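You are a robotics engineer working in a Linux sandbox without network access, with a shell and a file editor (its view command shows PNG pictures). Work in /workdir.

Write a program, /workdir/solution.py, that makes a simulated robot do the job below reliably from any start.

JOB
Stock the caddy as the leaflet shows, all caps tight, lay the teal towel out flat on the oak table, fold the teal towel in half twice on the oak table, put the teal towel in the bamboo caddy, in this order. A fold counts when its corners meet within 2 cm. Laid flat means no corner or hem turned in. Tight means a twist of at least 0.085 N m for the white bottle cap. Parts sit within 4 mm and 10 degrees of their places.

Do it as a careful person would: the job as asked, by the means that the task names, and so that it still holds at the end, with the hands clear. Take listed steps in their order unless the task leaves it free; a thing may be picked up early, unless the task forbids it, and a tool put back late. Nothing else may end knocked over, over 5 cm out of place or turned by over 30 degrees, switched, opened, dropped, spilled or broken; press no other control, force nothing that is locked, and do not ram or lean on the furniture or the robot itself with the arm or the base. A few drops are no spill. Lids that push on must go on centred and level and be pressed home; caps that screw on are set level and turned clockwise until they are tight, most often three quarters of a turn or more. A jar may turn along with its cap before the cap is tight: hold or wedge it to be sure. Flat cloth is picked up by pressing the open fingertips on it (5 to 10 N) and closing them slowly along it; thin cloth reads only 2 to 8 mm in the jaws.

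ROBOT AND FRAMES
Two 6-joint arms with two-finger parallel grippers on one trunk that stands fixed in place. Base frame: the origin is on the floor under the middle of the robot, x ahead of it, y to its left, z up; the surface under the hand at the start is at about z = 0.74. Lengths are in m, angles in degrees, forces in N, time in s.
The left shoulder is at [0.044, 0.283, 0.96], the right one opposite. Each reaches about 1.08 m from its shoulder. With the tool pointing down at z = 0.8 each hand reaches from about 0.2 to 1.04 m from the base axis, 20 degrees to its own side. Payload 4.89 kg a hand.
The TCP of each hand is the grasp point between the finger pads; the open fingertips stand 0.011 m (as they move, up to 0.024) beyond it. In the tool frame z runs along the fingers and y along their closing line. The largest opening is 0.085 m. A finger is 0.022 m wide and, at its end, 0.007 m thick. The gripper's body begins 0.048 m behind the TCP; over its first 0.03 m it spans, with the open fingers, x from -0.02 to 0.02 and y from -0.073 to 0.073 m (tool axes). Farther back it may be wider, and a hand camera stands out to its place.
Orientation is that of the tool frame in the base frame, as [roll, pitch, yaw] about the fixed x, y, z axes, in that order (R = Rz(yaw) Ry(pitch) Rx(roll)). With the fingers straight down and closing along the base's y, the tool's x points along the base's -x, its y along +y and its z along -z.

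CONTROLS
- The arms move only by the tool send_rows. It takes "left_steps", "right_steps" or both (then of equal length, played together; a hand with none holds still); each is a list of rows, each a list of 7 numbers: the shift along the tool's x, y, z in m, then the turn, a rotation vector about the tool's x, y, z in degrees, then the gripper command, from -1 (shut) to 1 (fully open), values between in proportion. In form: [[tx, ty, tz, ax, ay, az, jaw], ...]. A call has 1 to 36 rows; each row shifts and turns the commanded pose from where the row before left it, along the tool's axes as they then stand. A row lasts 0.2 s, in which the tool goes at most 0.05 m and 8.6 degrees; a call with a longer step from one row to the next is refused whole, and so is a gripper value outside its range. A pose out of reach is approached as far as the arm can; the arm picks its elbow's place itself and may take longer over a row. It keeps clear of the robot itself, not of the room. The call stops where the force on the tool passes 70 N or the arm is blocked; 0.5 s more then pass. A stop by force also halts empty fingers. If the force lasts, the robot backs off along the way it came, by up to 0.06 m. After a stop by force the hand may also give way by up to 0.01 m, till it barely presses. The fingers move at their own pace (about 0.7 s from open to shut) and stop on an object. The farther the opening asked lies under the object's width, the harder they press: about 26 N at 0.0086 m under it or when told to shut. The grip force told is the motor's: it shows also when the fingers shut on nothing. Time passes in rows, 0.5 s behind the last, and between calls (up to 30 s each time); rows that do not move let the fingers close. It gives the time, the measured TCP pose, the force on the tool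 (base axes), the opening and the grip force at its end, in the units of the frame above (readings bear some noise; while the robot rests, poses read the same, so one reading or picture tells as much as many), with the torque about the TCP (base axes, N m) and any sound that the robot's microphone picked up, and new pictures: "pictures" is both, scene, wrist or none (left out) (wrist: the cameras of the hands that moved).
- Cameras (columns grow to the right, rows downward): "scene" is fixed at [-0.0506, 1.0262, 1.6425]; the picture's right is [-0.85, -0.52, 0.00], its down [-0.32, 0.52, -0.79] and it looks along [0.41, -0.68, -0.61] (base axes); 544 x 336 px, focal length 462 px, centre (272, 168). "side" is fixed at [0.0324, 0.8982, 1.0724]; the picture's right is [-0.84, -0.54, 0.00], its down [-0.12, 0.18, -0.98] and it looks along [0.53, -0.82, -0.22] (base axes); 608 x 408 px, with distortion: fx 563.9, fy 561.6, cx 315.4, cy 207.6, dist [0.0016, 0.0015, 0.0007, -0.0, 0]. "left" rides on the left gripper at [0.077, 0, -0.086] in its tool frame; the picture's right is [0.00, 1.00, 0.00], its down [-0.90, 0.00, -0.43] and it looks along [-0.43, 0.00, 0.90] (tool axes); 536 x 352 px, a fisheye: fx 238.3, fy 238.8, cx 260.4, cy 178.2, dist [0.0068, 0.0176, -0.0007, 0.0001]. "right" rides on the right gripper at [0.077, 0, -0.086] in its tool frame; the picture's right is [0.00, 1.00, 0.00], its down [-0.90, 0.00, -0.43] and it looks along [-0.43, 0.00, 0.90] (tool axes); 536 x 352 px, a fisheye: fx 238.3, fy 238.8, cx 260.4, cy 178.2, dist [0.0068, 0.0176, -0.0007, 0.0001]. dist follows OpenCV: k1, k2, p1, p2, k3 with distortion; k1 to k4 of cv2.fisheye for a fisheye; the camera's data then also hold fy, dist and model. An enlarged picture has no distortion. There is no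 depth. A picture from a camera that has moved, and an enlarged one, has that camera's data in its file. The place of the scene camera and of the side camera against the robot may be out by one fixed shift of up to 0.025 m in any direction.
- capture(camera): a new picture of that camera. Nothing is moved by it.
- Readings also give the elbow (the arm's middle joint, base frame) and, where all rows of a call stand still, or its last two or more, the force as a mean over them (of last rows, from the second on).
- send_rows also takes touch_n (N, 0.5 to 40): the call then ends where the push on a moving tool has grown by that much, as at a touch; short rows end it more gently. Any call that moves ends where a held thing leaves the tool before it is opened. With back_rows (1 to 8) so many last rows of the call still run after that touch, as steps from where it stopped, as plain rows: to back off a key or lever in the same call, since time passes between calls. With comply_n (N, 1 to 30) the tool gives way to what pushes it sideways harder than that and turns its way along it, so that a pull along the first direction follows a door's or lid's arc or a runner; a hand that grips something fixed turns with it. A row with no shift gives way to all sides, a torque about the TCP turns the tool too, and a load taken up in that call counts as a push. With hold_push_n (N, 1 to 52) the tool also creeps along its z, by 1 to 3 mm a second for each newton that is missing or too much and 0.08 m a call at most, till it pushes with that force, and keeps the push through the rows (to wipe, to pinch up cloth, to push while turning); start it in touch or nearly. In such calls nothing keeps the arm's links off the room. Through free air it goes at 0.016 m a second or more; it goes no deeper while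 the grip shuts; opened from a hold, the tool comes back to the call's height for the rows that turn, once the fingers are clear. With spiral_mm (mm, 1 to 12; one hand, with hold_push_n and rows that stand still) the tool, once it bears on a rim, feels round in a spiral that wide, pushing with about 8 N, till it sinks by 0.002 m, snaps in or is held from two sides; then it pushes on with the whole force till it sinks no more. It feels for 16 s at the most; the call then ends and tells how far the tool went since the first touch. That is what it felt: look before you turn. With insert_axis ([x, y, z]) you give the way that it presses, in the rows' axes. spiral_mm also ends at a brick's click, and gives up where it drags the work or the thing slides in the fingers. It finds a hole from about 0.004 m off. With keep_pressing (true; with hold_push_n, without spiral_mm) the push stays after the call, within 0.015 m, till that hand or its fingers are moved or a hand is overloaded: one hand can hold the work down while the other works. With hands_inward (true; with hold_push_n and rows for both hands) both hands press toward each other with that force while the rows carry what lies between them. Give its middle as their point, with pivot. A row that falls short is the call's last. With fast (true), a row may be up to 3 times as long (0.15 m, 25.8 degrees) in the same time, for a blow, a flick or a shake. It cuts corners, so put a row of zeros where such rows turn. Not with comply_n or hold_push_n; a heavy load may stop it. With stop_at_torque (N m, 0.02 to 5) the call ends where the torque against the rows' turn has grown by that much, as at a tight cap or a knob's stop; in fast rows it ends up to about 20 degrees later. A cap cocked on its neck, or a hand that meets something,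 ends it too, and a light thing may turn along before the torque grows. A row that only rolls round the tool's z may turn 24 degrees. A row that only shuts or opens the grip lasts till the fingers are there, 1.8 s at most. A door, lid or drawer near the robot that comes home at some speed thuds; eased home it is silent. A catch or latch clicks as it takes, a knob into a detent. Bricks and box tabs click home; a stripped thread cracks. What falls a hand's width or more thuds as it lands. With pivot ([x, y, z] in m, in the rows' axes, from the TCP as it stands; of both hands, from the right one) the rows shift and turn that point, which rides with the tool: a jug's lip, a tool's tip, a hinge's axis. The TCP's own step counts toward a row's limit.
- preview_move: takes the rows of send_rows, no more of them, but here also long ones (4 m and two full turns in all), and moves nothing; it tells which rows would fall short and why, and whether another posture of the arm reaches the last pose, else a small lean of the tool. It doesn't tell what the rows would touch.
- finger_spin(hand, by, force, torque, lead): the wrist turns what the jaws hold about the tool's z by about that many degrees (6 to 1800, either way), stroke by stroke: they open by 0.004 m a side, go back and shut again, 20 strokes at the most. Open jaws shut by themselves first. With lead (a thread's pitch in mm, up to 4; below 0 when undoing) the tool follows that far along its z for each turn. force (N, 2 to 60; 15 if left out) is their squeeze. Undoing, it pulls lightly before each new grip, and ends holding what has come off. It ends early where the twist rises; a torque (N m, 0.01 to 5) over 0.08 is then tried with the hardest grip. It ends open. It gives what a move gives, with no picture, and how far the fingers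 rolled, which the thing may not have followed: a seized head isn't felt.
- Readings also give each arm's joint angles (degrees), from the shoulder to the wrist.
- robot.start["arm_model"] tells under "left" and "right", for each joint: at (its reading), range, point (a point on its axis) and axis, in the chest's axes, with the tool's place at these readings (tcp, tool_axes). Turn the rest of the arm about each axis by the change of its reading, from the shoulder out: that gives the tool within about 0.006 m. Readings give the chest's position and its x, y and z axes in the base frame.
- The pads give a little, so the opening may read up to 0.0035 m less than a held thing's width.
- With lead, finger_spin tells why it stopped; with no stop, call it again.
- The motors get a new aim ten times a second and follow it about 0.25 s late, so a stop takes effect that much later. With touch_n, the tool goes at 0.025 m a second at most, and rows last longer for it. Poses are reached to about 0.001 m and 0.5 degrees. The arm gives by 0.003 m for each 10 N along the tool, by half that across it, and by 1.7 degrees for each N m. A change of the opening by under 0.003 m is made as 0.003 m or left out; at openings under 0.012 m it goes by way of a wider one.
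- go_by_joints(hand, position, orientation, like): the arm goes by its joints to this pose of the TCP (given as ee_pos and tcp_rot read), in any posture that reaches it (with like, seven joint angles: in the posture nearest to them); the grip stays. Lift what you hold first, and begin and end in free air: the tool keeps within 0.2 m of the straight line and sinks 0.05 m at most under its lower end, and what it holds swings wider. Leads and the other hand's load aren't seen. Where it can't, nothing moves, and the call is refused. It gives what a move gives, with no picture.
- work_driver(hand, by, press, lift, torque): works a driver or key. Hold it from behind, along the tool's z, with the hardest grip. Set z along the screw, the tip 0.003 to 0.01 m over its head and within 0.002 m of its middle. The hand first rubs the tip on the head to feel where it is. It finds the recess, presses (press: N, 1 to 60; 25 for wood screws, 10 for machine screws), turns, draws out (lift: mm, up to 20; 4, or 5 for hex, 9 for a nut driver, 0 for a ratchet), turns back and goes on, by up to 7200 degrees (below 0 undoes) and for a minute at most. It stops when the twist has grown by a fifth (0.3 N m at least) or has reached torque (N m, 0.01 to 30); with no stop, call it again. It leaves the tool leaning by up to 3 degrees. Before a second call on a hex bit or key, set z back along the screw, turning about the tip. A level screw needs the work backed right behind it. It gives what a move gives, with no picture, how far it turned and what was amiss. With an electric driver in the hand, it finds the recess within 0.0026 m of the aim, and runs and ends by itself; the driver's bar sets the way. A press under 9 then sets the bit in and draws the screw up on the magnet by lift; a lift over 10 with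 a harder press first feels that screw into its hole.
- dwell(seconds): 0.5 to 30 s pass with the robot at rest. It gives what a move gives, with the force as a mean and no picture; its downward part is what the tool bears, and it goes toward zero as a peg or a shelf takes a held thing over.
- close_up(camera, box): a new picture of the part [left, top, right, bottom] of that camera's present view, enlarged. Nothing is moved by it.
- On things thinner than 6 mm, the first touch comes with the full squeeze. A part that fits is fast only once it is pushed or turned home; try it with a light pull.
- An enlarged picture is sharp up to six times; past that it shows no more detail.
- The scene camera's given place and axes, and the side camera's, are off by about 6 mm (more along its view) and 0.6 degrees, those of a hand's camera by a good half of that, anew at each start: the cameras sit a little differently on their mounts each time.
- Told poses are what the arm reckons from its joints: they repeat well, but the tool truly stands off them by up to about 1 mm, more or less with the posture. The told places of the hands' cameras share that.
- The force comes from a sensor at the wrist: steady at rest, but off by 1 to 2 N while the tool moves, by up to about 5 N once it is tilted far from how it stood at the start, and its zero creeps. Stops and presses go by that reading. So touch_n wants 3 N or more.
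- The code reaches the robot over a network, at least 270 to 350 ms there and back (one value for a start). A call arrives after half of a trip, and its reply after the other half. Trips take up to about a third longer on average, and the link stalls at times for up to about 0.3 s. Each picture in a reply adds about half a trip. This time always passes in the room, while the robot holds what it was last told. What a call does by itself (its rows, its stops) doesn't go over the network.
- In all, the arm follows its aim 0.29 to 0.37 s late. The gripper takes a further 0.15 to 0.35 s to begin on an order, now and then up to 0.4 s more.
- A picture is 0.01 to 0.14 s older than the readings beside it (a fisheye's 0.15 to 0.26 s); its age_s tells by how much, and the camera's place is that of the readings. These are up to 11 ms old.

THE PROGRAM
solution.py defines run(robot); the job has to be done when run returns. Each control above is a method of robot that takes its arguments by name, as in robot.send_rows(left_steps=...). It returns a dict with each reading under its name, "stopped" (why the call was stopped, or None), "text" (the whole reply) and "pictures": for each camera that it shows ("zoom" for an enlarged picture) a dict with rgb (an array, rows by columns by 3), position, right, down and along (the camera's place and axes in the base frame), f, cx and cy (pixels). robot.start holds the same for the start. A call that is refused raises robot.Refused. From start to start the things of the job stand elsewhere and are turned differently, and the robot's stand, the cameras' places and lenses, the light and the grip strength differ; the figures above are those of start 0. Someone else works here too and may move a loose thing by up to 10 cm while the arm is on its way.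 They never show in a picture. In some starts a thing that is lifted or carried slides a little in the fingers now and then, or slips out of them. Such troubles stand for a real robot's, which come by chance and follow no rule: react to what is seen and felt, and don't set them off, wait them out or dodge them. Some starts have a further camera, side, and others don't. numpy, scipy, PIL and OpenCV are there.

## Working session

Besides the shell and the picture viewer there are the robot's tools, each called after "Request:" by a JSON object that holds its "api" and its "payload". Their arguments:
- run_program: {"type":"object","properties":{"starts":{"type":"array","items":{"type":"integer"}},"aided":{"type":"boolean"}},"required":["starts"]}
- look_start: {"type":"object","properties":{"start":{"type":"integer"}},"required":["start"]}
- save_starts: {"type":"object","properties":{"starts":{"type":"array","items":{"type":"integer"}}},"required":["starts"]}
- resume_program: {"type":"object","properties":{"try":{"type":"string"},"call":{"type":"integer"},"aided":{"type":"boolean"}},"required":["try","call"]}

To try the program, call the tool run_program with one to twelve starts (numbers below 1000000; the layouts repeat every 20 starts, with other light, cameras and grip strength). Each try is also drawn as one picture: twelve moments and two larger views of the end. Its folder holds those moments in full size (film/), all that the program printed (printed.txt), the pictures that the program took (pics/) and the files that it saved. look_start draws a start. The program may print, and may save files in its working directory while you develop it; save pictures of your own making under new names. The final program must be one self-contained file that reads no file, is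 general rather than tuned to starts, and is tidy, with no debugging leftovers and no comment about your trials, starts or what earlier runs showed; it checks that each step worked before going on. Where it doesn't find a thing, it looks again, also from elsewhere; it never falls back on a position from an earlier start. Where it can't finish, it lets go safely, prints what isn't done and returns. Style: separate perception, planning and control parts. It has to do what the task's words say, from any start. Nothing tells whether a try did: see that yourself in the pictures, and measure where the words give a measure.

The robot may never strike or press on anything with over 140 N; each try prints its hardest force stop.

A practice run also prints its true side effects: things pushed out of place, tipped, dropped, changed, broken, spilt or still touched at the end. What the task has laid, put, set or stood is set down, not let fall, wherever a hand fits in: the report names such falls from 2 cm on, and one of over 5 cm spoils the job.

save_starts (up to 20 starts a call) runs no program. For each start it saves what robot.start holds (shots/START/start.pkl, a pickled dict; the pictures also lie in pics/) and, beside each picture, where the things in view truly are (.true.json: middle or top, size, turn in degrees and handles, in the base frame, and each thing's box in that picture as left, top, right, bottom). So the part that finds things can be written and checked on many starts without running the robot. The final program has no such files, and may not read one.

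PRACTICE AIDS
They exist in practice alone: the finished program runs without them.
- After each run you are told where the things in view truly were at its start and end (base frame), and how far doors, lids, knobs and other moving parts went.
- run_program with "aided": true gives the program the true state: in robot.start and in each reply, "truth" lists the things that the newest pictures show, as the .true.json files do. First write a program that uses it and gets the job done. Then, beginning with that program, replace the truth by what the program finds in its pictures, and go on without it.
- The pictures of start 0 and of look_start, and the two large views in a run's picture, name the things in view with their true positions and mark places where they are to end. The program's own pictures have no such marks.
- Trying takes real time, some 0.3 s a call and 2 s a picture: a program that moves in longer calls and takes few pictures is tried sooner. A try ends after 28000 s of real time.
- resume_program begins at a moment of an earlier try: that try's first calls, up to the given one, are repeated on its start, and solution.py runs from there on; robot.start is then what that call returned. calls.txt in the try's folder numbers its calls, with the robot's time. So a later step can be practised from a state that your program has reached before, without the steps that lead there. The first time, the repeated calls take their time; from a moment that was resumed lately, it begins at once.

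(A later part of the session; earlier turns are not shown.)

```bash
cd /workdir; cat src/a_head.py src/b_see.py
```

```text
"""Stock the caddy, then flatten the teal towel, fold it twice and lay it in the caddy's tray.

The file has five parts: what is known about the things, perception, planning, control, and the
job's steps, which tie the others together. Lengths are in m, angles in degrees, forces in N.
"""
import itertools
from dataclasses import dataclass, field

import cv2
import numpy as np
from scipy import ndimage
from scipy.spatial.transform import Rotation

# ======================================================================================
# The things of the job
# ======================================================================================

TABLE_Z = 0.74
CADDY_TOP_Z = TABLE_Z + 0.032
CADDY_FLOOR_Z = TABLE_Z + 0.010
TOWEL_SIDE = 0.30

# Rectangles (middle, half sizes) in the caddy's frame, whose x runs from the tray to the pockets.
CADDY_BODY = ((0.0, 0.0), (0.145, 0.105))
TRAY = ((-0.040, 0.0), (0.097, 0.097))
POCKETS = {
    "brush": ((0.105, -0.070), (0.0132, 0.0132)),
    "jar": ((0.105, 0.0), (0.0302, 0.0302)),
    "bottle": ((0.105, 0.066), (0.0232, 0.0232)),
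}


@dataclass(frozen=True)
class Part:
    """A solid of revolution that stands on its foot."""
    name: str
    profile: tuple       # (radius, height) from the foot to the top
    rims: tuple          # which points of the profile are sharp rims
    face: int            # which of them bounds the face that shows from above
    tint: tuple          # that face's log(G/R) and log(B/G)
    flank: tuple         # the tint of its side, and the height up to which it has that tint
    grip_height: float   # of the grasp point over the foot
    grip_width: float

    @property
    def tinted(self):
        """Whether its flanks stand out from wood by their colour."""
        return self.name in ("brush", "bottle", "cover")

    @property
    def height(self):
        return self.profile[-1][1]

    @property
    def radius(self):
        return max(radius for radius, _ in self.profile)


WHITE, PINK, GREEN = (-0.03, -0.05), (-0.37, 0.0), (0.10, -0.15)
BLUE, ROSE, BAMBOO = (0.25, 0.08), (-0.48, 0.13), (-0.21, -0.35)

BRUSH = Part("brush", ((0.011, 0.0), (0.011, 0.045), (0.0095, 0.060), (0.013, 0.077), (0.0108, 0.077),
                       (0.0108, 0.092), (0.008, 0.094)), (0, 3, 4, 5), 5, (-0.05, -0.07), (PINK, 0.077), 0.060, 0.025)
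JAR = Part("jar", ((0.028, 0.0), (0.028, 0.059), (0.0255, 0.059), (0.0255, 0.0655), (0.0233, 0.0665)),
           (0, 1, 3, 4), 4, WHITE, (GREEN, 0.066), 0.055, 0.056)
BOTTLE = Part("bottle", ((0.021, 0.0), (0.021, 0.079), (0.009, 0.091), (0.009, 0.102)),
              (0, 1, 2, 3), 1, BLUE, (BLUE, 0.102), 0.068, 0.042)
COVER = Part("cover", ((0.014, 0.0), (0.0138, 0.025), (0.011, 0.027)), (0, 1), 1, ROSE, (ROSE, 0.027), 0.030, 0.028)
LID = Part("lid", ((0.029, 0.0), (0.0288, 0.014)), (0, 1), 1, BAMBOO, (BAMBOO, 0.014), 0.0225, 0.058)
CAP = Part("cap", ((0.0125, 0.0), (0.0125, 0.018)), (0, 1), 1, WHITE, (WHITE, 0.018), 0.0265, 0.025)

BODIES = (BRUSH, JAR, BOTTLE)
CLOSURES = (COVER, LID, CAP)
# The body that each closure goes on, and the height of its foot over that body's when it is home.
SEATS = {COVER: (BRUSH, 0.075), LID: (JAR, 0.058), CAP: (BOTTLE, 0.090)}
CAP_TWIST = 0.15      # N m at the wrist: a margin over the 0.085 that counts as tight


class Setback(Exception):
    """A step did not go as it should."""


# ======================================================================================
# Geometry
# ======================================================================================

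def vec(*items):
    return np.hstack(items).astype(float)


def unit(v):
    return v / (np.linalg.norm(v, axis=-1, keepdims=True) + 1e-12)


def dist(a, b):
    return np.linalg.norm(np.subtract(a, b), axis=-1)


def cross2(a, b):
    return a[..., 0] * b[..., 1] - a[..., 1] * b[..., 0]


def left_of(d):
    return np.stack([-d[..., 1], d[..., 0]], -1)


def heading(degrees):
    return np.stack([np.cos(np.radians(degrees)), np.sin(np.radians(degrees))], -1)


def bearing(d):
    return np.degrees(np.arctan2(d[..., 1], d[..., 0]))


def wrap(degrees, period=360):
    return (degrees + period / 2) % period - period / 2


def at_height(xy, z):
    xy = np.asarray(xy, float)
    return np.concatenate([xy[..., :2], np.full(xy.shape[:-1] + (1,), float(z))], -1)


def turn(axis, degrees):
    return Rotation.from_rotvec(np.multiply(axis, degrees), degrees=True).as_matrix()


def downward(yaw=0.0, pitch=0.0):
    """Tool axes with the fingers down; at yaw 0 they close along y, with the camera nearest the robot."""
    return turn((0, 0, 1), yaw) @ turn((0, 1, 0), pitch) @ np.diag([-1.0, 1.0, -1.0])


def leaned(direction, degrees):
    """The turn that tips the top of the tool toward this direction."""
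    return turn(vec(left_of(direction), 0), degrees)


def yaw_of(axes):
    return wrap(bearing(axes[:2, 1]) - 90)


def pitch_of(axes):
    return np.degrees(np.arcsin(axes[2, 0]))


def revolved(flat):
    """Pairs of (radius, height), turned round the z axis in 24 steps."""
    return np.array([vec(radius * way, height) for radius, height in flat for way in heading(np.arange(0, 360, 15))])


def tip_length(opening):
    """How far the fingertips stand beyond the grasp point."""
    return 0.024 - 0.013 * (opening / 0.085) ** 2.5


class Grid:
    """Square cells over a rectangle of the base frame's x-y plane; rows run along x."""

    def __init__(self, low, high, cell):
        self.low, self.cell = vec(low), cell
        axes = [np.arange(a, b + cell / 2, cell) for a, b in zip(low, high)]
        self.xy = np.stack(np.meshgrid(*axes, indexing="ij"), -1)
        self.shape = self.xy.shape[:2]

    @classmethod
    def around(cls, middle, half, cell):
        return cls(vec(middle[:2]) - half, vec(middle[:2]) + half, cell)

    def read(self, values, xy):
        """The values at these places; outside, those of the nearest cell."""
        index = np.clip(np.rint((xy - self.low) / self.cell).astype(int), 0, np.subtract(self.shape, 1))
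        return values[index[..., 0], index[..., 1]]

    def offsets(self, radius):
        """The offsets of a square kernel's cells from its middle."""
        steps = np.arange(-int(radius / self.cell) - 1, int(radius / self.cell) + 2) * self.cell
        return np.stack(np.meshgrid(steps, steps, indexing="ij"), -1)

    def ring_mean(self, values, inner, outer):
        r = np.linalg.norm(self.offsets(outer), axis=-1)
        kernel = ((r >= inner) & (r <= outer)).astype(np.float32)
        return cv2.filter2D(values.astype(np.float32), -1, kernel / kernel.sum())


@dataclass
class Caddy:
    middle: np.ndarray
    yaw: float

    @property
    def axes(self):
        return np.array([heading(self.yaw), heading(self.yaw + 90)])

    def place(self, local):
        return self.middle + np.asarray(local) @ self.axes

    def pocket(self, part):
        return self.place(POCKETS[part.name][0])

    def gap(self, xy):
        """The distance of these places from the caddy's outside, 0 within it."""
        local = np.abs((xy - self.middle) @ self.axes.T)
        return np.linalg.norm(np.maximum(local - CADDY_BODY[1], 0), axis=-1)

    def within_tray(self, xy):
        """The distance of these places from the tray's walls, 0 outside it."""
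        return np.maximum(np.min(TRAY[1] - np.abs((xy - self.place(TRAY[0])) @ self.axes.T), axis=-1), 0)

    def headroom(self, points):
        """How high the lowest of the points stands over the table or the caddy's floor."""
        return np.min(points[..., 2] - np.where(self.gap(points[..., :2]) > 0, TABLE_Z, CADDY_FLOOR_Z), axis=-1)


@dataclass
class Lie:
    """How a fallen part lies: its middle, and the direction from its foot to its top."""
    middle: np.ndarray
    axis: np.ndarray

    @property
    def tilt(self):
        return np.degrees(np.arccos(np.clip(self.axis[..., 2], -1, 1)))


@dataclass
class Hold:
    """How a part sits in the hand: its foot in the tool's frame, and the tool's pitch that sets it upright."""
    part: Part
    foot: np.ndarray
    pitch: float

    @property
    def points(self):
        return self.foot + revolved(self.part.profile) @ downward(0, self.pitch)

    def pose_for(self, foot, yaw):
        axes = downward(yaw, self.pitch)
        return foot - axes @ self.foot, axes


# ======================================================================================
# Perception: pictures
# ======================================================================================

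OAK_TINT = np.array([-0.22, -0.33])   # log(G/R), log(B/G) of the table top in neutral light


def ramp(value, zero, one):
    return np.clip((value - zero) / (one - zero), 0.0, 1.0)


def picture_axes(picture):
    axes = np.array([picture["right"], picture["down"], picture["along"]], float).T
    return Rotation.from_matrix(axes).as_matrix()


class Mount:
    """Where a hand's camera sits: as told, and its error (shift, turn), both in the camera's axes."""

    def __init__(self, picture, tool_pos):
        self.lever = (np.asarray(picture["position"], float) - tool_pos) @ picture_axes(picture)
        self.error = np.zeros(6)


class View:
    """A hand camera's picture, placed by the tool's pose and the camera's mount."""

    def __init__(self, picture, tool_pos, tool_rot, opening, mount, cast=None):
        self.picture, self.mount, self.told_axes = picture, mount, picture_axes(picture)
        self.tool_pos, self.tool_rot, self.opening = tool_pos, tool_rot, opening
        self.fisheye = picture.get("model") == "fisheye"
        rgb = picture["rgb"].astype(np.float32)
        self.rgb = cv2.GaussianBlur(rgb, (0, 0), 0.6 if self.fisheye else 1.2)
        self.cast = self._colour_cast() if cast is None else cast

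    def _colour_cast(self):
        log = np.log(self.rgb[::4, ::4].reshape(-1, 3) + 4)
        tint = np.diff(log[log[:, 1] > 4.0], axis=1) - OAK_TINT
        cast = np.zeros(2)
        for window in (0.16, 0.10, 0.07):
            wood = tint[np.linalg.norm(tint - cast, axis=1) < window]
            if len(wood) > 200:
                cast = np.median(wood, axis=0)
        return cast

    @property
    def position(self):
        return self.tool_pos + self.told_axes @ (self.mount.lever + self.mount.error[:3])

    def project(self, points):
        axes = self.told_axes @ Rotation.from_rotvec(self.mount.error[3:]).as_matrix()
        x, y, z = np.moveaxis((points - self.position) @ axes, -1, 0)
        lens = self.picture
        if self.fisheye:
            r = np.hypot(x, y) + 1e-12
            angle = np.arctan2(r, z)
            scale = angle * np.polyval([*lens["dist"][::-1], 1.0], angle ** 2) / r
        else:
            scale = 1 / np.maximum(z, 1e-6)
        return np.stack([lens["f"] * x * scale + lens["cx"] - 0.5,
                         lens.get("fy", lens["f"]) * y * scale + lens["cy"] - 0.5], -1)

    def pixel_size(self, points):
        """The length that the finest detail of the picture spans at these points."""
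        return dist(points, self.position) / self.picture["f"] * (1.0 if self.fisheye else 2.0)

    def sees(self, points):
        """Whether the points are in the picture and not behind the hand's own fingers."""
        pixel = self.project(points)
        size = np.array(self.rgb.shape[1::-1])
        seen = np.all((pixel > 3) & (pixel < size - 4), axis=-1)
        if self.fisheye:
            seen &= dist(pixel, size / 2) < 0.47 * size[0]
        eye = (self.position - self.tool_pos) @ self.tool_rot
        ray = (points - self.position) @ self.tool_rot
        for side in (0.012, -0.012):
            share = (side - eye[0]) / np.minimum(ray[..., 0], -1e-9)
            outward = np.abs(eye[1] + share * ray[..., 1]) - self.opening / 2
            back = tip_length(self.opening) + 0.003 - (eye[2] + share * ray[..., 2])
            finger = (outward > -0.003) & (back > 0) & (outward < 0.014 + 1.2 * back)
            seen &= ~((share < 1) & (finger | (back > 0.07)))
        return seen

    def sample(self, points):
        pixel = self.project(points).astype(np.float32)
        flat = pixel.reshape(-1, 2)
        flat = np.pad(flat, ((0, -len(flat) % 1024), (0, 0))).reshape(-1, 1024, 2)
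        rgb = cv2.remap(self.rgb, flat, None, cv2.INTER_LINEAR, borderMode=cv2.BORDER_REPLICATE)
        return rgb.reshape(-1, 3)[:pixel.size // 2].reshape(pixel.shape[:-1] + (3,))

    def tint(self, rgb):
        """The colours' log(G/R) and log(B/G) in neutral light; glare counts as white."""
        glare = ramp(rgb.min(-1, keepdims=True), 220, 240)
        return (1 - glare) * (np.diff(np.log(rgb + 4), axis=-1) - self.cast) + glare * WHITE

    def contrast(self, points, normals):
        """The colour steps against the normals at points (places, trials, 3), as shares of each place's brightness."""
        step = normals * self.pixel_size(points)[..., None]
        inner, outer = self.sample(points - step), self.sample(points + step)
        return (inner - outer) / (0.5 * (inner + outer).mean((1, 2), keepdims=True) + 20)


# ======================================================================================
# Perception: the caddy, and the cameras' mounts
# ======================================================================================

def robust_fit(misfit, values, scale, pull):
    """Least squares that discounts errors beyond `scale`; `pull` draws each value toward zero."""
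    for _ in range(4):
        error = misfit(values)
        slopes = np.stack([(misfit(values + step) - error) * 100 for step in np.eye(len(values)) / 100], -1)
        weighted = slopes.T / (1 + (error / scale) ** 2)
        stiffness = weighted @ slopes + np.diag(pull + 1e-6)
        values = values - np.linalg.solve(stiffness, weighted @ error + pull * values)
    return values


def caddy_edges(spacing):
    """Points on the borders of the caddy's top face, and the directions in which that face ends."""
    points, normals = [], []
    for (middle, half), sense in [(CADDY_BODY, 1), (TRAY, -1)] + [(p, -1) for p in POCKETS.values()]:
        for side in np.array([(1, 0), (0, 1), (-1, 0), (0, -1)], float):
            span = abs(left_of(side) @ half) - 0.004
            for along in np.linspace(-span, span, max(3, int(2 * span / spacing))):
                points.append(middle + side * half + along * left_of(side))
                normals.append(sense * side)
    return np.array(points), np.array(normals)


def search_caddy(views, grid):
    """The caddy's rough pose: where the brightness steps at its height match its edges best."""
    slope, count = np.zeros(grid.shape + (2,)), np.zeros(grid.shape)
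    points = at_height(grid.xy, CADDY_TOP_Z)
    for view in views:
        rgb = view.sample(points)
        tint = view.tint(rgb) - OAK_TINT
        wooden = ndimage.binary_erosion((tint[..., 1] < 0.12) & (np.abs(tint[..., 0]) < 0.25), iterations=2)
        shade = np.log(rgb.mean(-1) + 10)
        steps = np.stack([ndimage.gaussian_filter(shade, 1.2, order=o) for o in ((1, 0), (0, 1))], -1)
        seen = view.sees(points)
        slope += np.clip(steps, -0.06, 0.06) * (seen & wooden)[..., None]
        count += seen
    slope = (slope / np.maximum(count, 1)[..., None]).astype(np.float32)
    edge_points, edge_normals = caddy_edges(0.004)
    reach = int(0.185 / grid.cell)
    best_score, best = -1.0, None
    for yaw in np.arange(-180, 180, 3.0):
        axes = Caddy(np.zeros(2), yaw).axes
        cells = np.rint(edge_points @ axes / grid.cell).astype(int) + reach
        kernel = np.zeros((2 * reach + 1, 2 * reach + 1, 2), np.float32)
        np.add.at(kernel, tuple(cells.T), -edge_normals @ axes)
        score = sum(cv2.filter2D(slope[..., k], -1, kernel[..., k], borderType=cv2.BORDER_CONSTANT)
                    for k in (0, 1))
        if score.max() > best_score:
            best_score, best = score.max(), Caddy(grid.xy.reshape(-1, 2)[score.argmax()], yaw)
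    return best


def measure_caddy_edges(view, caddy, window, standing):
    """Edges found near those of the model: model points, pixels, picture normals and weights."""
    local, outward = caddy_edges(0.004)
    points = at_height(caddy.place(local), CADDY_TOP_Z)
    normals = at_height(outward @ caddy.axes, 0)
    seen = view.sees(points - window * normals) & view.sees(points + window * normals)
    for part, foot in standing:
        seen &= ~hidden_by(part, foot, view.position, points, margin=0.004)
    shifts = np.linspace(-window, window, 41)
    line = points[:, None] + shifts[:, None] * normals[:, None]
    step = view.contrast(line, normals[:, None]).mean(-1)
    peak = step.argmax(1)
    strength = step.max(1)
    good = seen & (peak > 0) & (peak < len(shifts) - 1) & (strength > 0.04)
    crest = np.maximum(step - 0.8 * strength[:, None], 0) * (np.abs(np.arange(41) - peak[:, None]) <= 6)
    found = points + normals * (crest @ shifts / (crest.sum(1) + 1e-9))[:, None]
    pixels = view.project(found)
    across = left_of(unit(view.project(found + 0.001 * np.cross(normals, (0, 0, 1))) - pixels))
    return local[good], pixels[good], across[good], ramp(strength[good], 0.0, 0.2), seen.sum()


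def fit_caddy(views, caddy, standing=(), calibrate=False, windows=(0.006, 0.003, 0.002)):
    """Refines the caddy's pose and, if asked, the camera's mount. Also gives the share of edges that fit."""
    mount = views[0].mount
    prior = np.array([0.004, 0.004, 0.006, 0.007, 0.007, 0.007])

    def apply(values):
        if calibrate:
            mount.error = values[3:] * prior
        return Caddy(values[:2] / 100, values[2])

    def misfit(values):
        trial = apply(values)
        errors = [weight * np.sum((view.project(at_height(trial.place(local), CADDY_TOP_Z)) - pixels) * across, -1)
                  for view, (local, pixels, across, weight, _) in zip(views, edges)]
        return np.concatenate(errors)

    values = vec(caddy.middle * 100, caddy.yaw, mount.error / prior if calibrate else [])
    for window in windows:
        edges = [measure_caddy_edges(view, apply(values), window, standing) for view in views]
        if sum(len(found[0]) for found in edges) < 20:
            return caddy, 0.0
        values = robust_fit(misfit, values, scale=0.4, pull=vec(0, 0, 0, np.full(len(values) - 3, 1.0)))
    share = np.sum(np.abs(misfit(values)) < 0.6) / sum(found[-1] for found in edges)
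    return apply(values), share
```

```bash
cd /workdir; cat src/h_ctrl.py src/j_towel.py src/k_run.py
```

```text
# ======================================================================================
# Control
# ======================================================================================

class Rig:
    """The two arms, their grippers and their cameras."""

    def __init__(self, robot):
        self.robot, self.state = robot, dict(robot.start)
        self.aims = {hand: 0.0 if self.squeeze(hand) > 5 else self.width(hand) for hand in SHOULDERS}
        self.mounts = {}
        self.stopped = None

    def position(self, hand):
        return np.array(self.state[hand + "_ee_pos"])

    def axes(self, hand):
        return Rotation.from_euler("xyz", self.state[hand + "_tcp_rot"], degrees=True).as_matrix()

    def width(self, hand):
        return self.state[hand + "_grip_width"]

    def squeeze(self, hand):
        return self.state[hand + "_gripper_force"]

    def look(self, hand):
        reply = self.robot.capture(camera=hand)
        self.state.update(reply)
        picture = reply["pictures"][hand]
        mount = self.mounts.setdefault(hand, Mount(picture, self.position(hand)))
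        return View(picture, self.position(hand), self.axes(hand), self.width(hand), mount)

    def _jaw(self, opening):
        return float(np.clip(opening / 0.0425 - 1, -1, 1))

    def _rows(self, paths, step, spin):
        """Rows through each hand's poses, in step with one another; and the poses where they end.

        A pose is (position, axes), with None for what stays. The yaw never passes 180 degrees, where the wrist ends.
        """
        poses = {hand: (self.position(hand), self.axes(hand)) for hand in paths}
        rows = {hand: [] for hand in paths}
        for goals in zip(*paths.values()):
            legs, count = {}, 1
            for hand, (position, axes) in zip(paths, goals):
                start, start_axes = poses[hand]
                position, axes = start if position is None else position, start_axes if axes is None else axes
                swing = yaw_of(axes) - yaw_of(start_axes)
                tilt = Rotation.from_matrix(start_axes.T @ turn((0, 0, 1), -swing) @ axes).as_rotvec(degrees=True)
                legs[hand] = (start, start_axes, position - start, swing, tilt)
                count = max(count, dist(position, start) / step, (abs(swing) + np.linalg.norm(tilt)) / spin)
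            count = int(np.ceil(count))
            for hand, (start, start_axes, shift, swing, tilt) in legs.items():
                before = start_axes
                for share in np.arange(1, count + 1) / count:
                    after = turn((0, 0, 1), swing * share) @ start_axes @ turn(tilt, share)
                    rotation = Rotation.from_matrix(before.T @ after).as_rotvec(degrees=True)
                    rows[hand].append(vec(shift / count @ before, rotation, self._jaw(self.aims[hand])).tolist())
                    before = after
                poses[hand] = (start + shift, before)
        return rows, poses

    def _send(self, rows, **options):
        for first in range(0, max(map(len, rows.values())), 36):
            reply = self.robot.send_rows(**{hand + "_steps": steps[first:first + 36] for hand, steps in rows.items()},
                                         pictures="none", **options)
            self.state.update(reply)
            self.stopped = reply["stopped"]
            if self.stopped:
                break

    def try_move(self, paths, opening=None, step=0.045, spin=8.0, settle=0, **options):
        """Moves the hands through their poses; tells whether they arrived."""
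        if opening is not None:
            self.aims.update(dict.fromkeys(paths, opening))
        rows, ends = self._rows(paths, step, spin)
        for hand in rows:
            rows[hand] += [[0.0] * 6 + [self._jaw(self.aims[hand])]] * settle
        self._send(rows, **options)
        if not self.stopped and 0.004 < self._miss(ends) < 0.02:
            # An arm that was pressing on something ends short by as much as it had given.
            self._send(self._rows({hand: [end] for hand, end in ends.items()}, step, spin)[0], **options)
        return not self.stopped and self._miss(ends) < 0.008

    def _miss(self, poses):
        """How far the hands stand from these poses; a turn counts as the shift it gives a point 0.08 m away."""
        return max(max(dist(self.position(hand), position),
                       0.08 * Rotation.from_matrix(self.axes(hand).T @ axes).magnitude())
                   for hand, (position, axes) in poses.items())

    def move(self, paths, **options):
        if not self.try_move(paths, **options):
            raise Setback(self.stopped or "a pose was out of reach")

    def reaches(self, paths):
        rows, _ = self._rows(paths, step=0.2, spin=45)
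        reply = self.robot.preview_move(**{hand + "_steps": steps for hand, steps in rows.items()})
        return "fall short" not in reply["text"]

    def grip(self, hands, opening, stages=1, **options):
        self.aims.update(dict.fromkeys(hands, opening))
        self._send({hand: [[0.0] * 6 + [self._jaw(width)]
                           for width in np.linspace(self.width(hand), opening, stages + 1)[1:]]
                    for hand in hands}, **options)

    def press(self, hands, force, rows=3, **options):
        """Pushes along the tools with this force."""
        self._send({hand: [[0.0] * 6 + [self._jaw(self.aims[hand])]] * rows for hand in hands},
                   hold_push_n=force, **options)

    def roll(self, hand, degrees, spin, **options):
        """Turns the tool about its own axis, clockwise from behind; gives how far it went."""
        count, before = int(np.ceil(abs(degrees) / spin)), yaw_of(self.axes(hand))
        self._send({hand: [[0, 0, 0, 0, 0, float(degrees / count), self._jaw(self.aims[hand])]] * count}, **options)
        return before - yaw_of(self.axes(hand))

    def raised(self, hand, z):
        """The hand's pose at this height, if that is higher than it stands."""
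        return at_height(self.position(hand), max(z, self.position(hand)[2])), None

    def travel(self, goals, **options):
        """Brings empty hands to their poses over the top of everything."""
        if options.get("opening") is not None and any(self.position(hand)[2] < TRAVEL_Z - 0.02 for hand in goals):
            self.move({hand: [self.raised(hand, TRAVEL_Z)] for hand in goals})
        self.move({hand: [self.raised(hand, TRAVEL_Z), (at_height(position, max(position[2], TRAVEL_Z)), axes),
                          (position, None)] for hand, (position, axes) in goals.items()}, **options)


# ======================================================================================
# The job: the towel
# ======================================================================================

class TowelHandler:

    def __init__(self, rig, scene):
        self.rig, self.scene = rig, scene
        self.spot = work_spot(scene)
        self.place = scene.towel
        self.tried = []
        self.folded = False

    # ---- looking, pinching and letting go

    def look(self, height=0.38, thickness=0.005):
        """The towel's whole outline, seen from right above by the nearer hand's camera."""
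        rig = self.rig
        for attempt in range(4):
            hand, other = ("left", "right") if self.place[1] > 0.08 else ("right", "left")
            over = vec(np.clip(self.place + vec(0.08 - 0.27 * height, 0), (0.36, -0.6), (0.75, 0.6)), TABLE_Z + height)
            aside = vec(0.45, SIDES[other] * max(SIDES[other] * over[1] + 0.5, 0.15), 1.08)
            rig.travel({hand: (over, downward()), other: (aside, downward(45 * SIDES[hand]))}, opening=0.085, settle=1)
            try:
                outline = Outline(rig.look(hand), over, 0.36, TABLE_Z + thickness)
            except Setback:
                self.place = find_towel(rig)
                continue
            self.place = outline.middle
            if outline.whole and dist(self.place, over[:2]) < 0.09 or attempt == 3:
                return outline
            height = 0.38
        raise Setback("the towel was not found")

    def inspect(self, fold, toward=vec(0, 1)):
        """The folded towel's corners, if its outline shows that the fold has come out right."""
        outline = self.look(0.27, fold.thickness)
        box = outline.box(toward)
        if not fold.fits(outline, box):
            raise Setback(f"the {fold.name} is not neat")
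        return box

    def approach(self, pinches):
        """The hands' ways to just over their pinches."""
        rig = self.rig
        rig.aims.update({hand: pinch.opening for hand, pinch in pinches.items()})
        return {hand: [rig.raised(hand, TRAVEL_Z),
                       (vec(pinch.point, TRAVEL_Z + 0.02), pinch.axes),
                       fingertips_at(pinch.point, 0.046, pinch.axes)] for hand, pinch in pinches.items()}

    def pinch(self, pinches):
        """Presses the open fingertips on the cloth and closes them along it."""
        rig = self.rig
        rig.move(self.approach(pinches))
        for hand, pinch in pinches.items():
            rig.try_move({hand: [fingertips_at(pinch.point, -0.012, pinch.axes)]}, touch_n=4)
        push = max(pinch.push for pinch in pinches.values())
        rig.press(pinches, push)
        rig.grip(pinches, 0.0, hold_push_n=push)
        for hand in pinches:
            if self.holds(hand) and rig.squeeze(hand) < 15:
                rig.grip([hand], 0.02)
                rig.grip([hand], 0.0)
        self.check_grip(pinches)

    def pinch_layers(self, hand, pinch, layers):
        """Pinches the folded towel; unless all its layers came along, smooths it out again and says no."""
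        self.pinch({hand: pinch})
        if self.rig.width(hand) > 0.0035 * layers:
            return True
        self.smooth_out(hand, pinch.opening)
        return False

    def smooth_out(self, hand, opening):
        """Lets go by drawing the fingertips apart on the cloth, which takes the pinched ridge out."""
        self.rig.grip([hand], opening, stages=8, hold_push_n=7)
        self.rig.move({hand: [self.rig.raised(hand, TRAVEL_Z + 0.03)]}, step=0.025)

    def holds(self, hand):
        return self.rig.width(hand) > 0.0015

    def check_grip(self, hands):
        if not all(map(self.holds, hands)):
            raise Setback("the towel is not in the fingers")

    def let_go(self, hands, opening=0.03, back=0.07):
        rig = self.rig
        rig.grip(hands, opening)
        rig.move({hand: way_out(rig.position(hand), rig.axes(hand), back) for hand in hands})

    def trail_down(self, hands):
        """Lays what hangs from the hands over the work spot, and lets go."""
        rig = self.rig
        now = np.mean([rig.position(hand) for hand in hands], axis=0)
        middle = self.spot + vec(0, 0.1 * (hands == ["left"]))
        goals = (vec(middle + vec(0.07, 0), min(now[2], TABLE_Z + 0.33)), vec(middle - vec(0.12, 0), TABLE_Z + 0.045))
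        rig.try_move({hand: [(rig.position(hand) + goal - now, None) for goal in goals] for hand in hands}, step=0.025)
        self.place = middle
        self.let_go(hands)

    def recover(self):
        """Frees the hands; what they still hold aloft is laid down first."""
        rig = self.rig
        holding = [hand for hand in SIDES if rig.aims[hand] == 0 and self.holds(hand)]
        empty = [hand for hand in SIDES if hand not in holding]
        if empty:
            rig.grip(empty, 0.04)
            rig.move({hand: [rig.raised(hand, TRAVEL_Z)] for hand in empty})
        if holding and min(rig.position(hand)[2] for hand in holding) > TABLE_Z + 0.08:
            if empty:
                rig.travel({hand: PARKED[hand] for hand in empty})
            self.trail_down(holding)
        elif holding:
            self.let_go(holding)

    # ---- laying it out flat

    def take_corner(self, outline, direction):
        """Pinches the corner that lies foremost this way with the right hand."""
        self.rig.travel({"left": PARKED["left"]})
        for pinch in pulling_options(self.scene, outline, direction, self.tried):
            if self.rig.reaches(self.approach({"right": pinch})):
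                self.tried.append(pinch.point)
                self.pinch({"right": pinch})
                return pinch
        raise Setback("no corner of the towel can be pinched")

    def pull(self, outline, direction):
        """Pulls the towel over the work spot by its foremost corner."""
        pinch = self.take_corner(outline, direction)
        goal = self.spot + 0.13 * direction
        self.rig.move({"right": [fingertips_at(pinch.point, 0.03, pinch.axes), fingertips_at(goal, 0.03, pinch.axes),
                                 fingertips_at(goal + 0.01 * direction, 0.012, pinch.axes)]}, step=0.025)
        self.let_go(["right"])
        self.place, self.tried = self.spot, []

    def shake_out(self, outline):
        """Opens up a folded towel: lifts it by a loose corner till it hangs free, and trails it down."""
        pinch = self.take_corner(outline, heading(135))
        self.rig.move({"right": [fingertips_at(pinch.point, 0.06, pinch.axes),
                                 fingertips_at(self.spot + vec(0.07, 0), 0.40, pinch.axes)]}, step=0.03, settle=3)
        self.check_grip(["right"])
        self.trail_down(["right"])
        self.tried = []

    def hang(self, pinches):
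        """Lifts the towel by two corners and draws the hem between them straight; gives the hands' span."""
        rig = self.rig
        self.pinch(pinches)
        left, right = (pinches[hand].point for hand in SIDES)
        span = min(dist(left, right), HEM_SPAN)
        high = hem_poses(self.spot, 0.33, span)
        turned = hem_poses((left + right + 2 * self.spot) / 4, 0.2, span, yaw=wrap(bearing(left - right) - 90) / 2)
        rig.move({hand: [(rig.position(hand) + vec(0, 0, 0.05), None), turned[hand], high[hand]] for hand in SIDES},
                 step=0.03)
        self.check_grip(SIDES)
        if span < HEM_SPAN - 0.005:
            wide = hem_poses(self.spot, 0.33, HEM_SPAN)
            taut = not rig.try_move({hand: [wide[hand]] for hand in SIDES}, touch_n=3)
            span = dist(rig.position("left"), rig.position("right")) - 0.01 * taut
        return span

    def spread(self, pinches, way):
        """Lifts the towel by a hem and lays it down, with that hem leading."""
        self.tried += [pinch.point for pinch in pinches.values()]
        span = self.hang(pinches)
        free_hem = self.spot - vec(way * (TOWEL_SIDE / 2 + 0.008), 0)
        self.rig.move(hem_path(free_hem, way, [(TRAIL[0][0], 0.31)] + LAY_OUT, span), step=0.022)
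        self.check_grip(SIDES)
        self.let_go(SIDES)
        self.place, self.tried = self.spot, [self.rig.position(hand)[:2] for hand in SIDES]

    def flattening_step(self, outline):
        shift = self.spot - outline.middle
        options = (option for option in spreading_options(self.scene, outline, self.tried)
                   if self.rig.reaches(self.approach(option[1])))
        cost, pinches, way = next(options, (np.inf, None, None))
        if cost < (1.0 if np.linalg.norm(shift) > 0.08 else 2.5):
            self.spread(pinches, way)
        else:
            self.pull(outline, unit(shift))

    def fetch(self, outline):
        """Brings the towel from the caddy back onto the work spot."""
        rig = self.rig
        rig.travel({"right": PARKED["right"]})
        self.pinch({"left": rescue_pinch(self.scene, outline)})
        rig.move({"left": [rig.raised("left", TABLE_Z + 0.32)]}, step=0.025)
        self.trail_down(["left"])

    def flatten(self):
        """Lays the towel out flat; gives its corners."""
        stuck = 4 * self.folded   # steps since it last lay more than half open
        for _ in range(24):
            outline = self.look()
            corners = outline.flat_corners()
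            if corners is not None:
                return corners
            stuck = stuck + 1 if outline.area < 0.58 * TOWEL_SIDE ** 2 else 0
            try:
                if np.mean(self.scene.caddy.gap(outline.points) == 0) > 0.1:
                    self.fetch(outline)
                elif stuck > 4:
                    self.shake_out(outline)
                    stuck = 0
                else:
                    self.flattening_step(outline)
            except Setback as setback:
                print("setback:", setback)
                self.recover()
        raise Setback("the towel did not come to lie flat")

    # ---- folding

    def fold_first(self, corners):
        """Lifts the towel by its middle line, so that the halves fall together, and lays it down doubled."""
        rig = self.rig
        pinches = crease_pinches(corners)
        place, lean = folding_place(self.scene, self.spot)
        laying = doubling_path(place, dist(*(pinch.point for pinch in pinches.values())), lean)
        self.pinch(pinches)
        rig.move({hand: [rig.raised(hand, TABLE_Z + 0.13), laying[hand][0]] for hand in SIDES}, step=0.02, settle=2)
        self.check_grip(SIDES)
        rig.move(laying, step=0.015)
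        self.check_grip(SIDES)
        self.let_go(SIDES, back=0.03)
        self.place = place

    def fold_second(self):
        """Takes both layers at the strip's right end and turns that half over onto the other."""
        rig = self.rig
        for push in (8, 10, 12):
            box = self.inspect(STRIP)
            pinch = end_pinch(box, push)
            if self.pinch_layers("right", pinch, 2):
                break
        else:
            raise Setback("the fingers did not take both layers")
        # The pinch drags the strip along a little, so its other end is measured again from the top of the arc.
        way = fold_way(box)
        corners = box[:2] - 0.016 * way
        rig.move({"right": arc_path(pinch.point, landing(corners.mean(0), way), ARC_UP)}, step=0.02, settle=1)
        view = rig.look("right")
        end = np.mean([corner_near(view, corner, unit(corner - corners.mean(0)) + way, TABLE_Z + 0.01)
                       for corner in corners], axis=0)
        rig.move({"right": arc_path(pinch.point, landing(end, way), ARC_DOWN)}, step=0.015)
        self.check_grip(["right"])
        self.let_go(["right"], opening=0.025)
        self.place = end - TOWEL_SIDE / 4 * way

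    # ---- putting it in the caddy

    def take_bundle(self):
        for push in (16, 19, 22):
            pinch = bundle_pinch(self.inspect(SQUARE), push)
            self.rig.travel({"right": (vec(0.45, min(pinch.point[1] - 0.35, -0.45), 1.08), downward())})
            if self.pinch_layers("left", pinch, 4):
                return
        raise Setback("the fingers did not take all four layers")

    def stow(self):
        """Carries the folded towel over, looking for the caddy on the way, and lays it in the tray."""
        rig, scene = self.rig, self.scene
        self.take_bundle()
        high, start = TABLE_Z + 0.27, rig.position("left")[:2]
        beside = scene.caddy.middle + 0.22 * unit(start - scene.caddy.middle)
        rig.move({"left": [rig.raised("left", high), (vec(beside, high), None)]}, step=0.025, settle=1)
        refit_caddy(scene, rig.look("left"))
        path = tray_path(scene.caddy)
        rig.move({"left": [(at_height(path[0][0], high), path[0][1])]}, step=0.025)
        self.check_grip(["left"])
        rig.move({"left": path}, step=0.015)
        rig.try_move({"left": [(rig.position("left") - vec(0, 0, 0.04), None)]}, touch_n=6)
        self.smooth_out("left", 0.08)
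        self.place = scene.caddy.place(TRAY[0])
        box = self.inspect(STOWED, scene.caddy.axes[1])
        if np.abs((box - scene.caddy.place(TRAY[0])) @ scene.caddy.axes.T).max() > TRAY[1][0] + 0.008:
            raise Setback("the towel is not wholly in the tray")

    def fold_and_stow(self):
        corners = self.flatten()
        self.folded = True
        self.fold_first(corners)
        self.fold_second()
        self.stow()
# ======================================================================================
# The job
# ======================================================================================

def withdraw(rig, worker):
    """Sets down whatever is still held, opens the hands and takes them clear."""
    try:
        if worker:
            worker.recover()
    except (Setback, rig.robot.Refused) as problem:
        print("setback:", problem)
    rig.grip(SIDES, 0.085)
    rig.try_move({hand: [rig.raised(hand, TRAVEL_Z + 0.05), PARKED[hand]] for hand in SIDES})


def run(robot):
    rig, worker = Rig(robot), None
    to_do = ["stock the caddy", "lay the towel flat, fold it twice and put it in the caddy"]
    try:
        scene = persist(lambda: survey(rig), 2)
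        worker = Stocker(rig, scene)
        worker.stock()
        del to_do[0]
        worker = TowelHandler(rig, scene)
        persist(worker.fold_and_stow, 4, worker.recover)
        worker = None
        print("done")
    except (Setback, robot.Refused) as problem:
        print(f"not done: {'; '.join(to_do)} ({problem})")
    withdraw(rig, worker)
```

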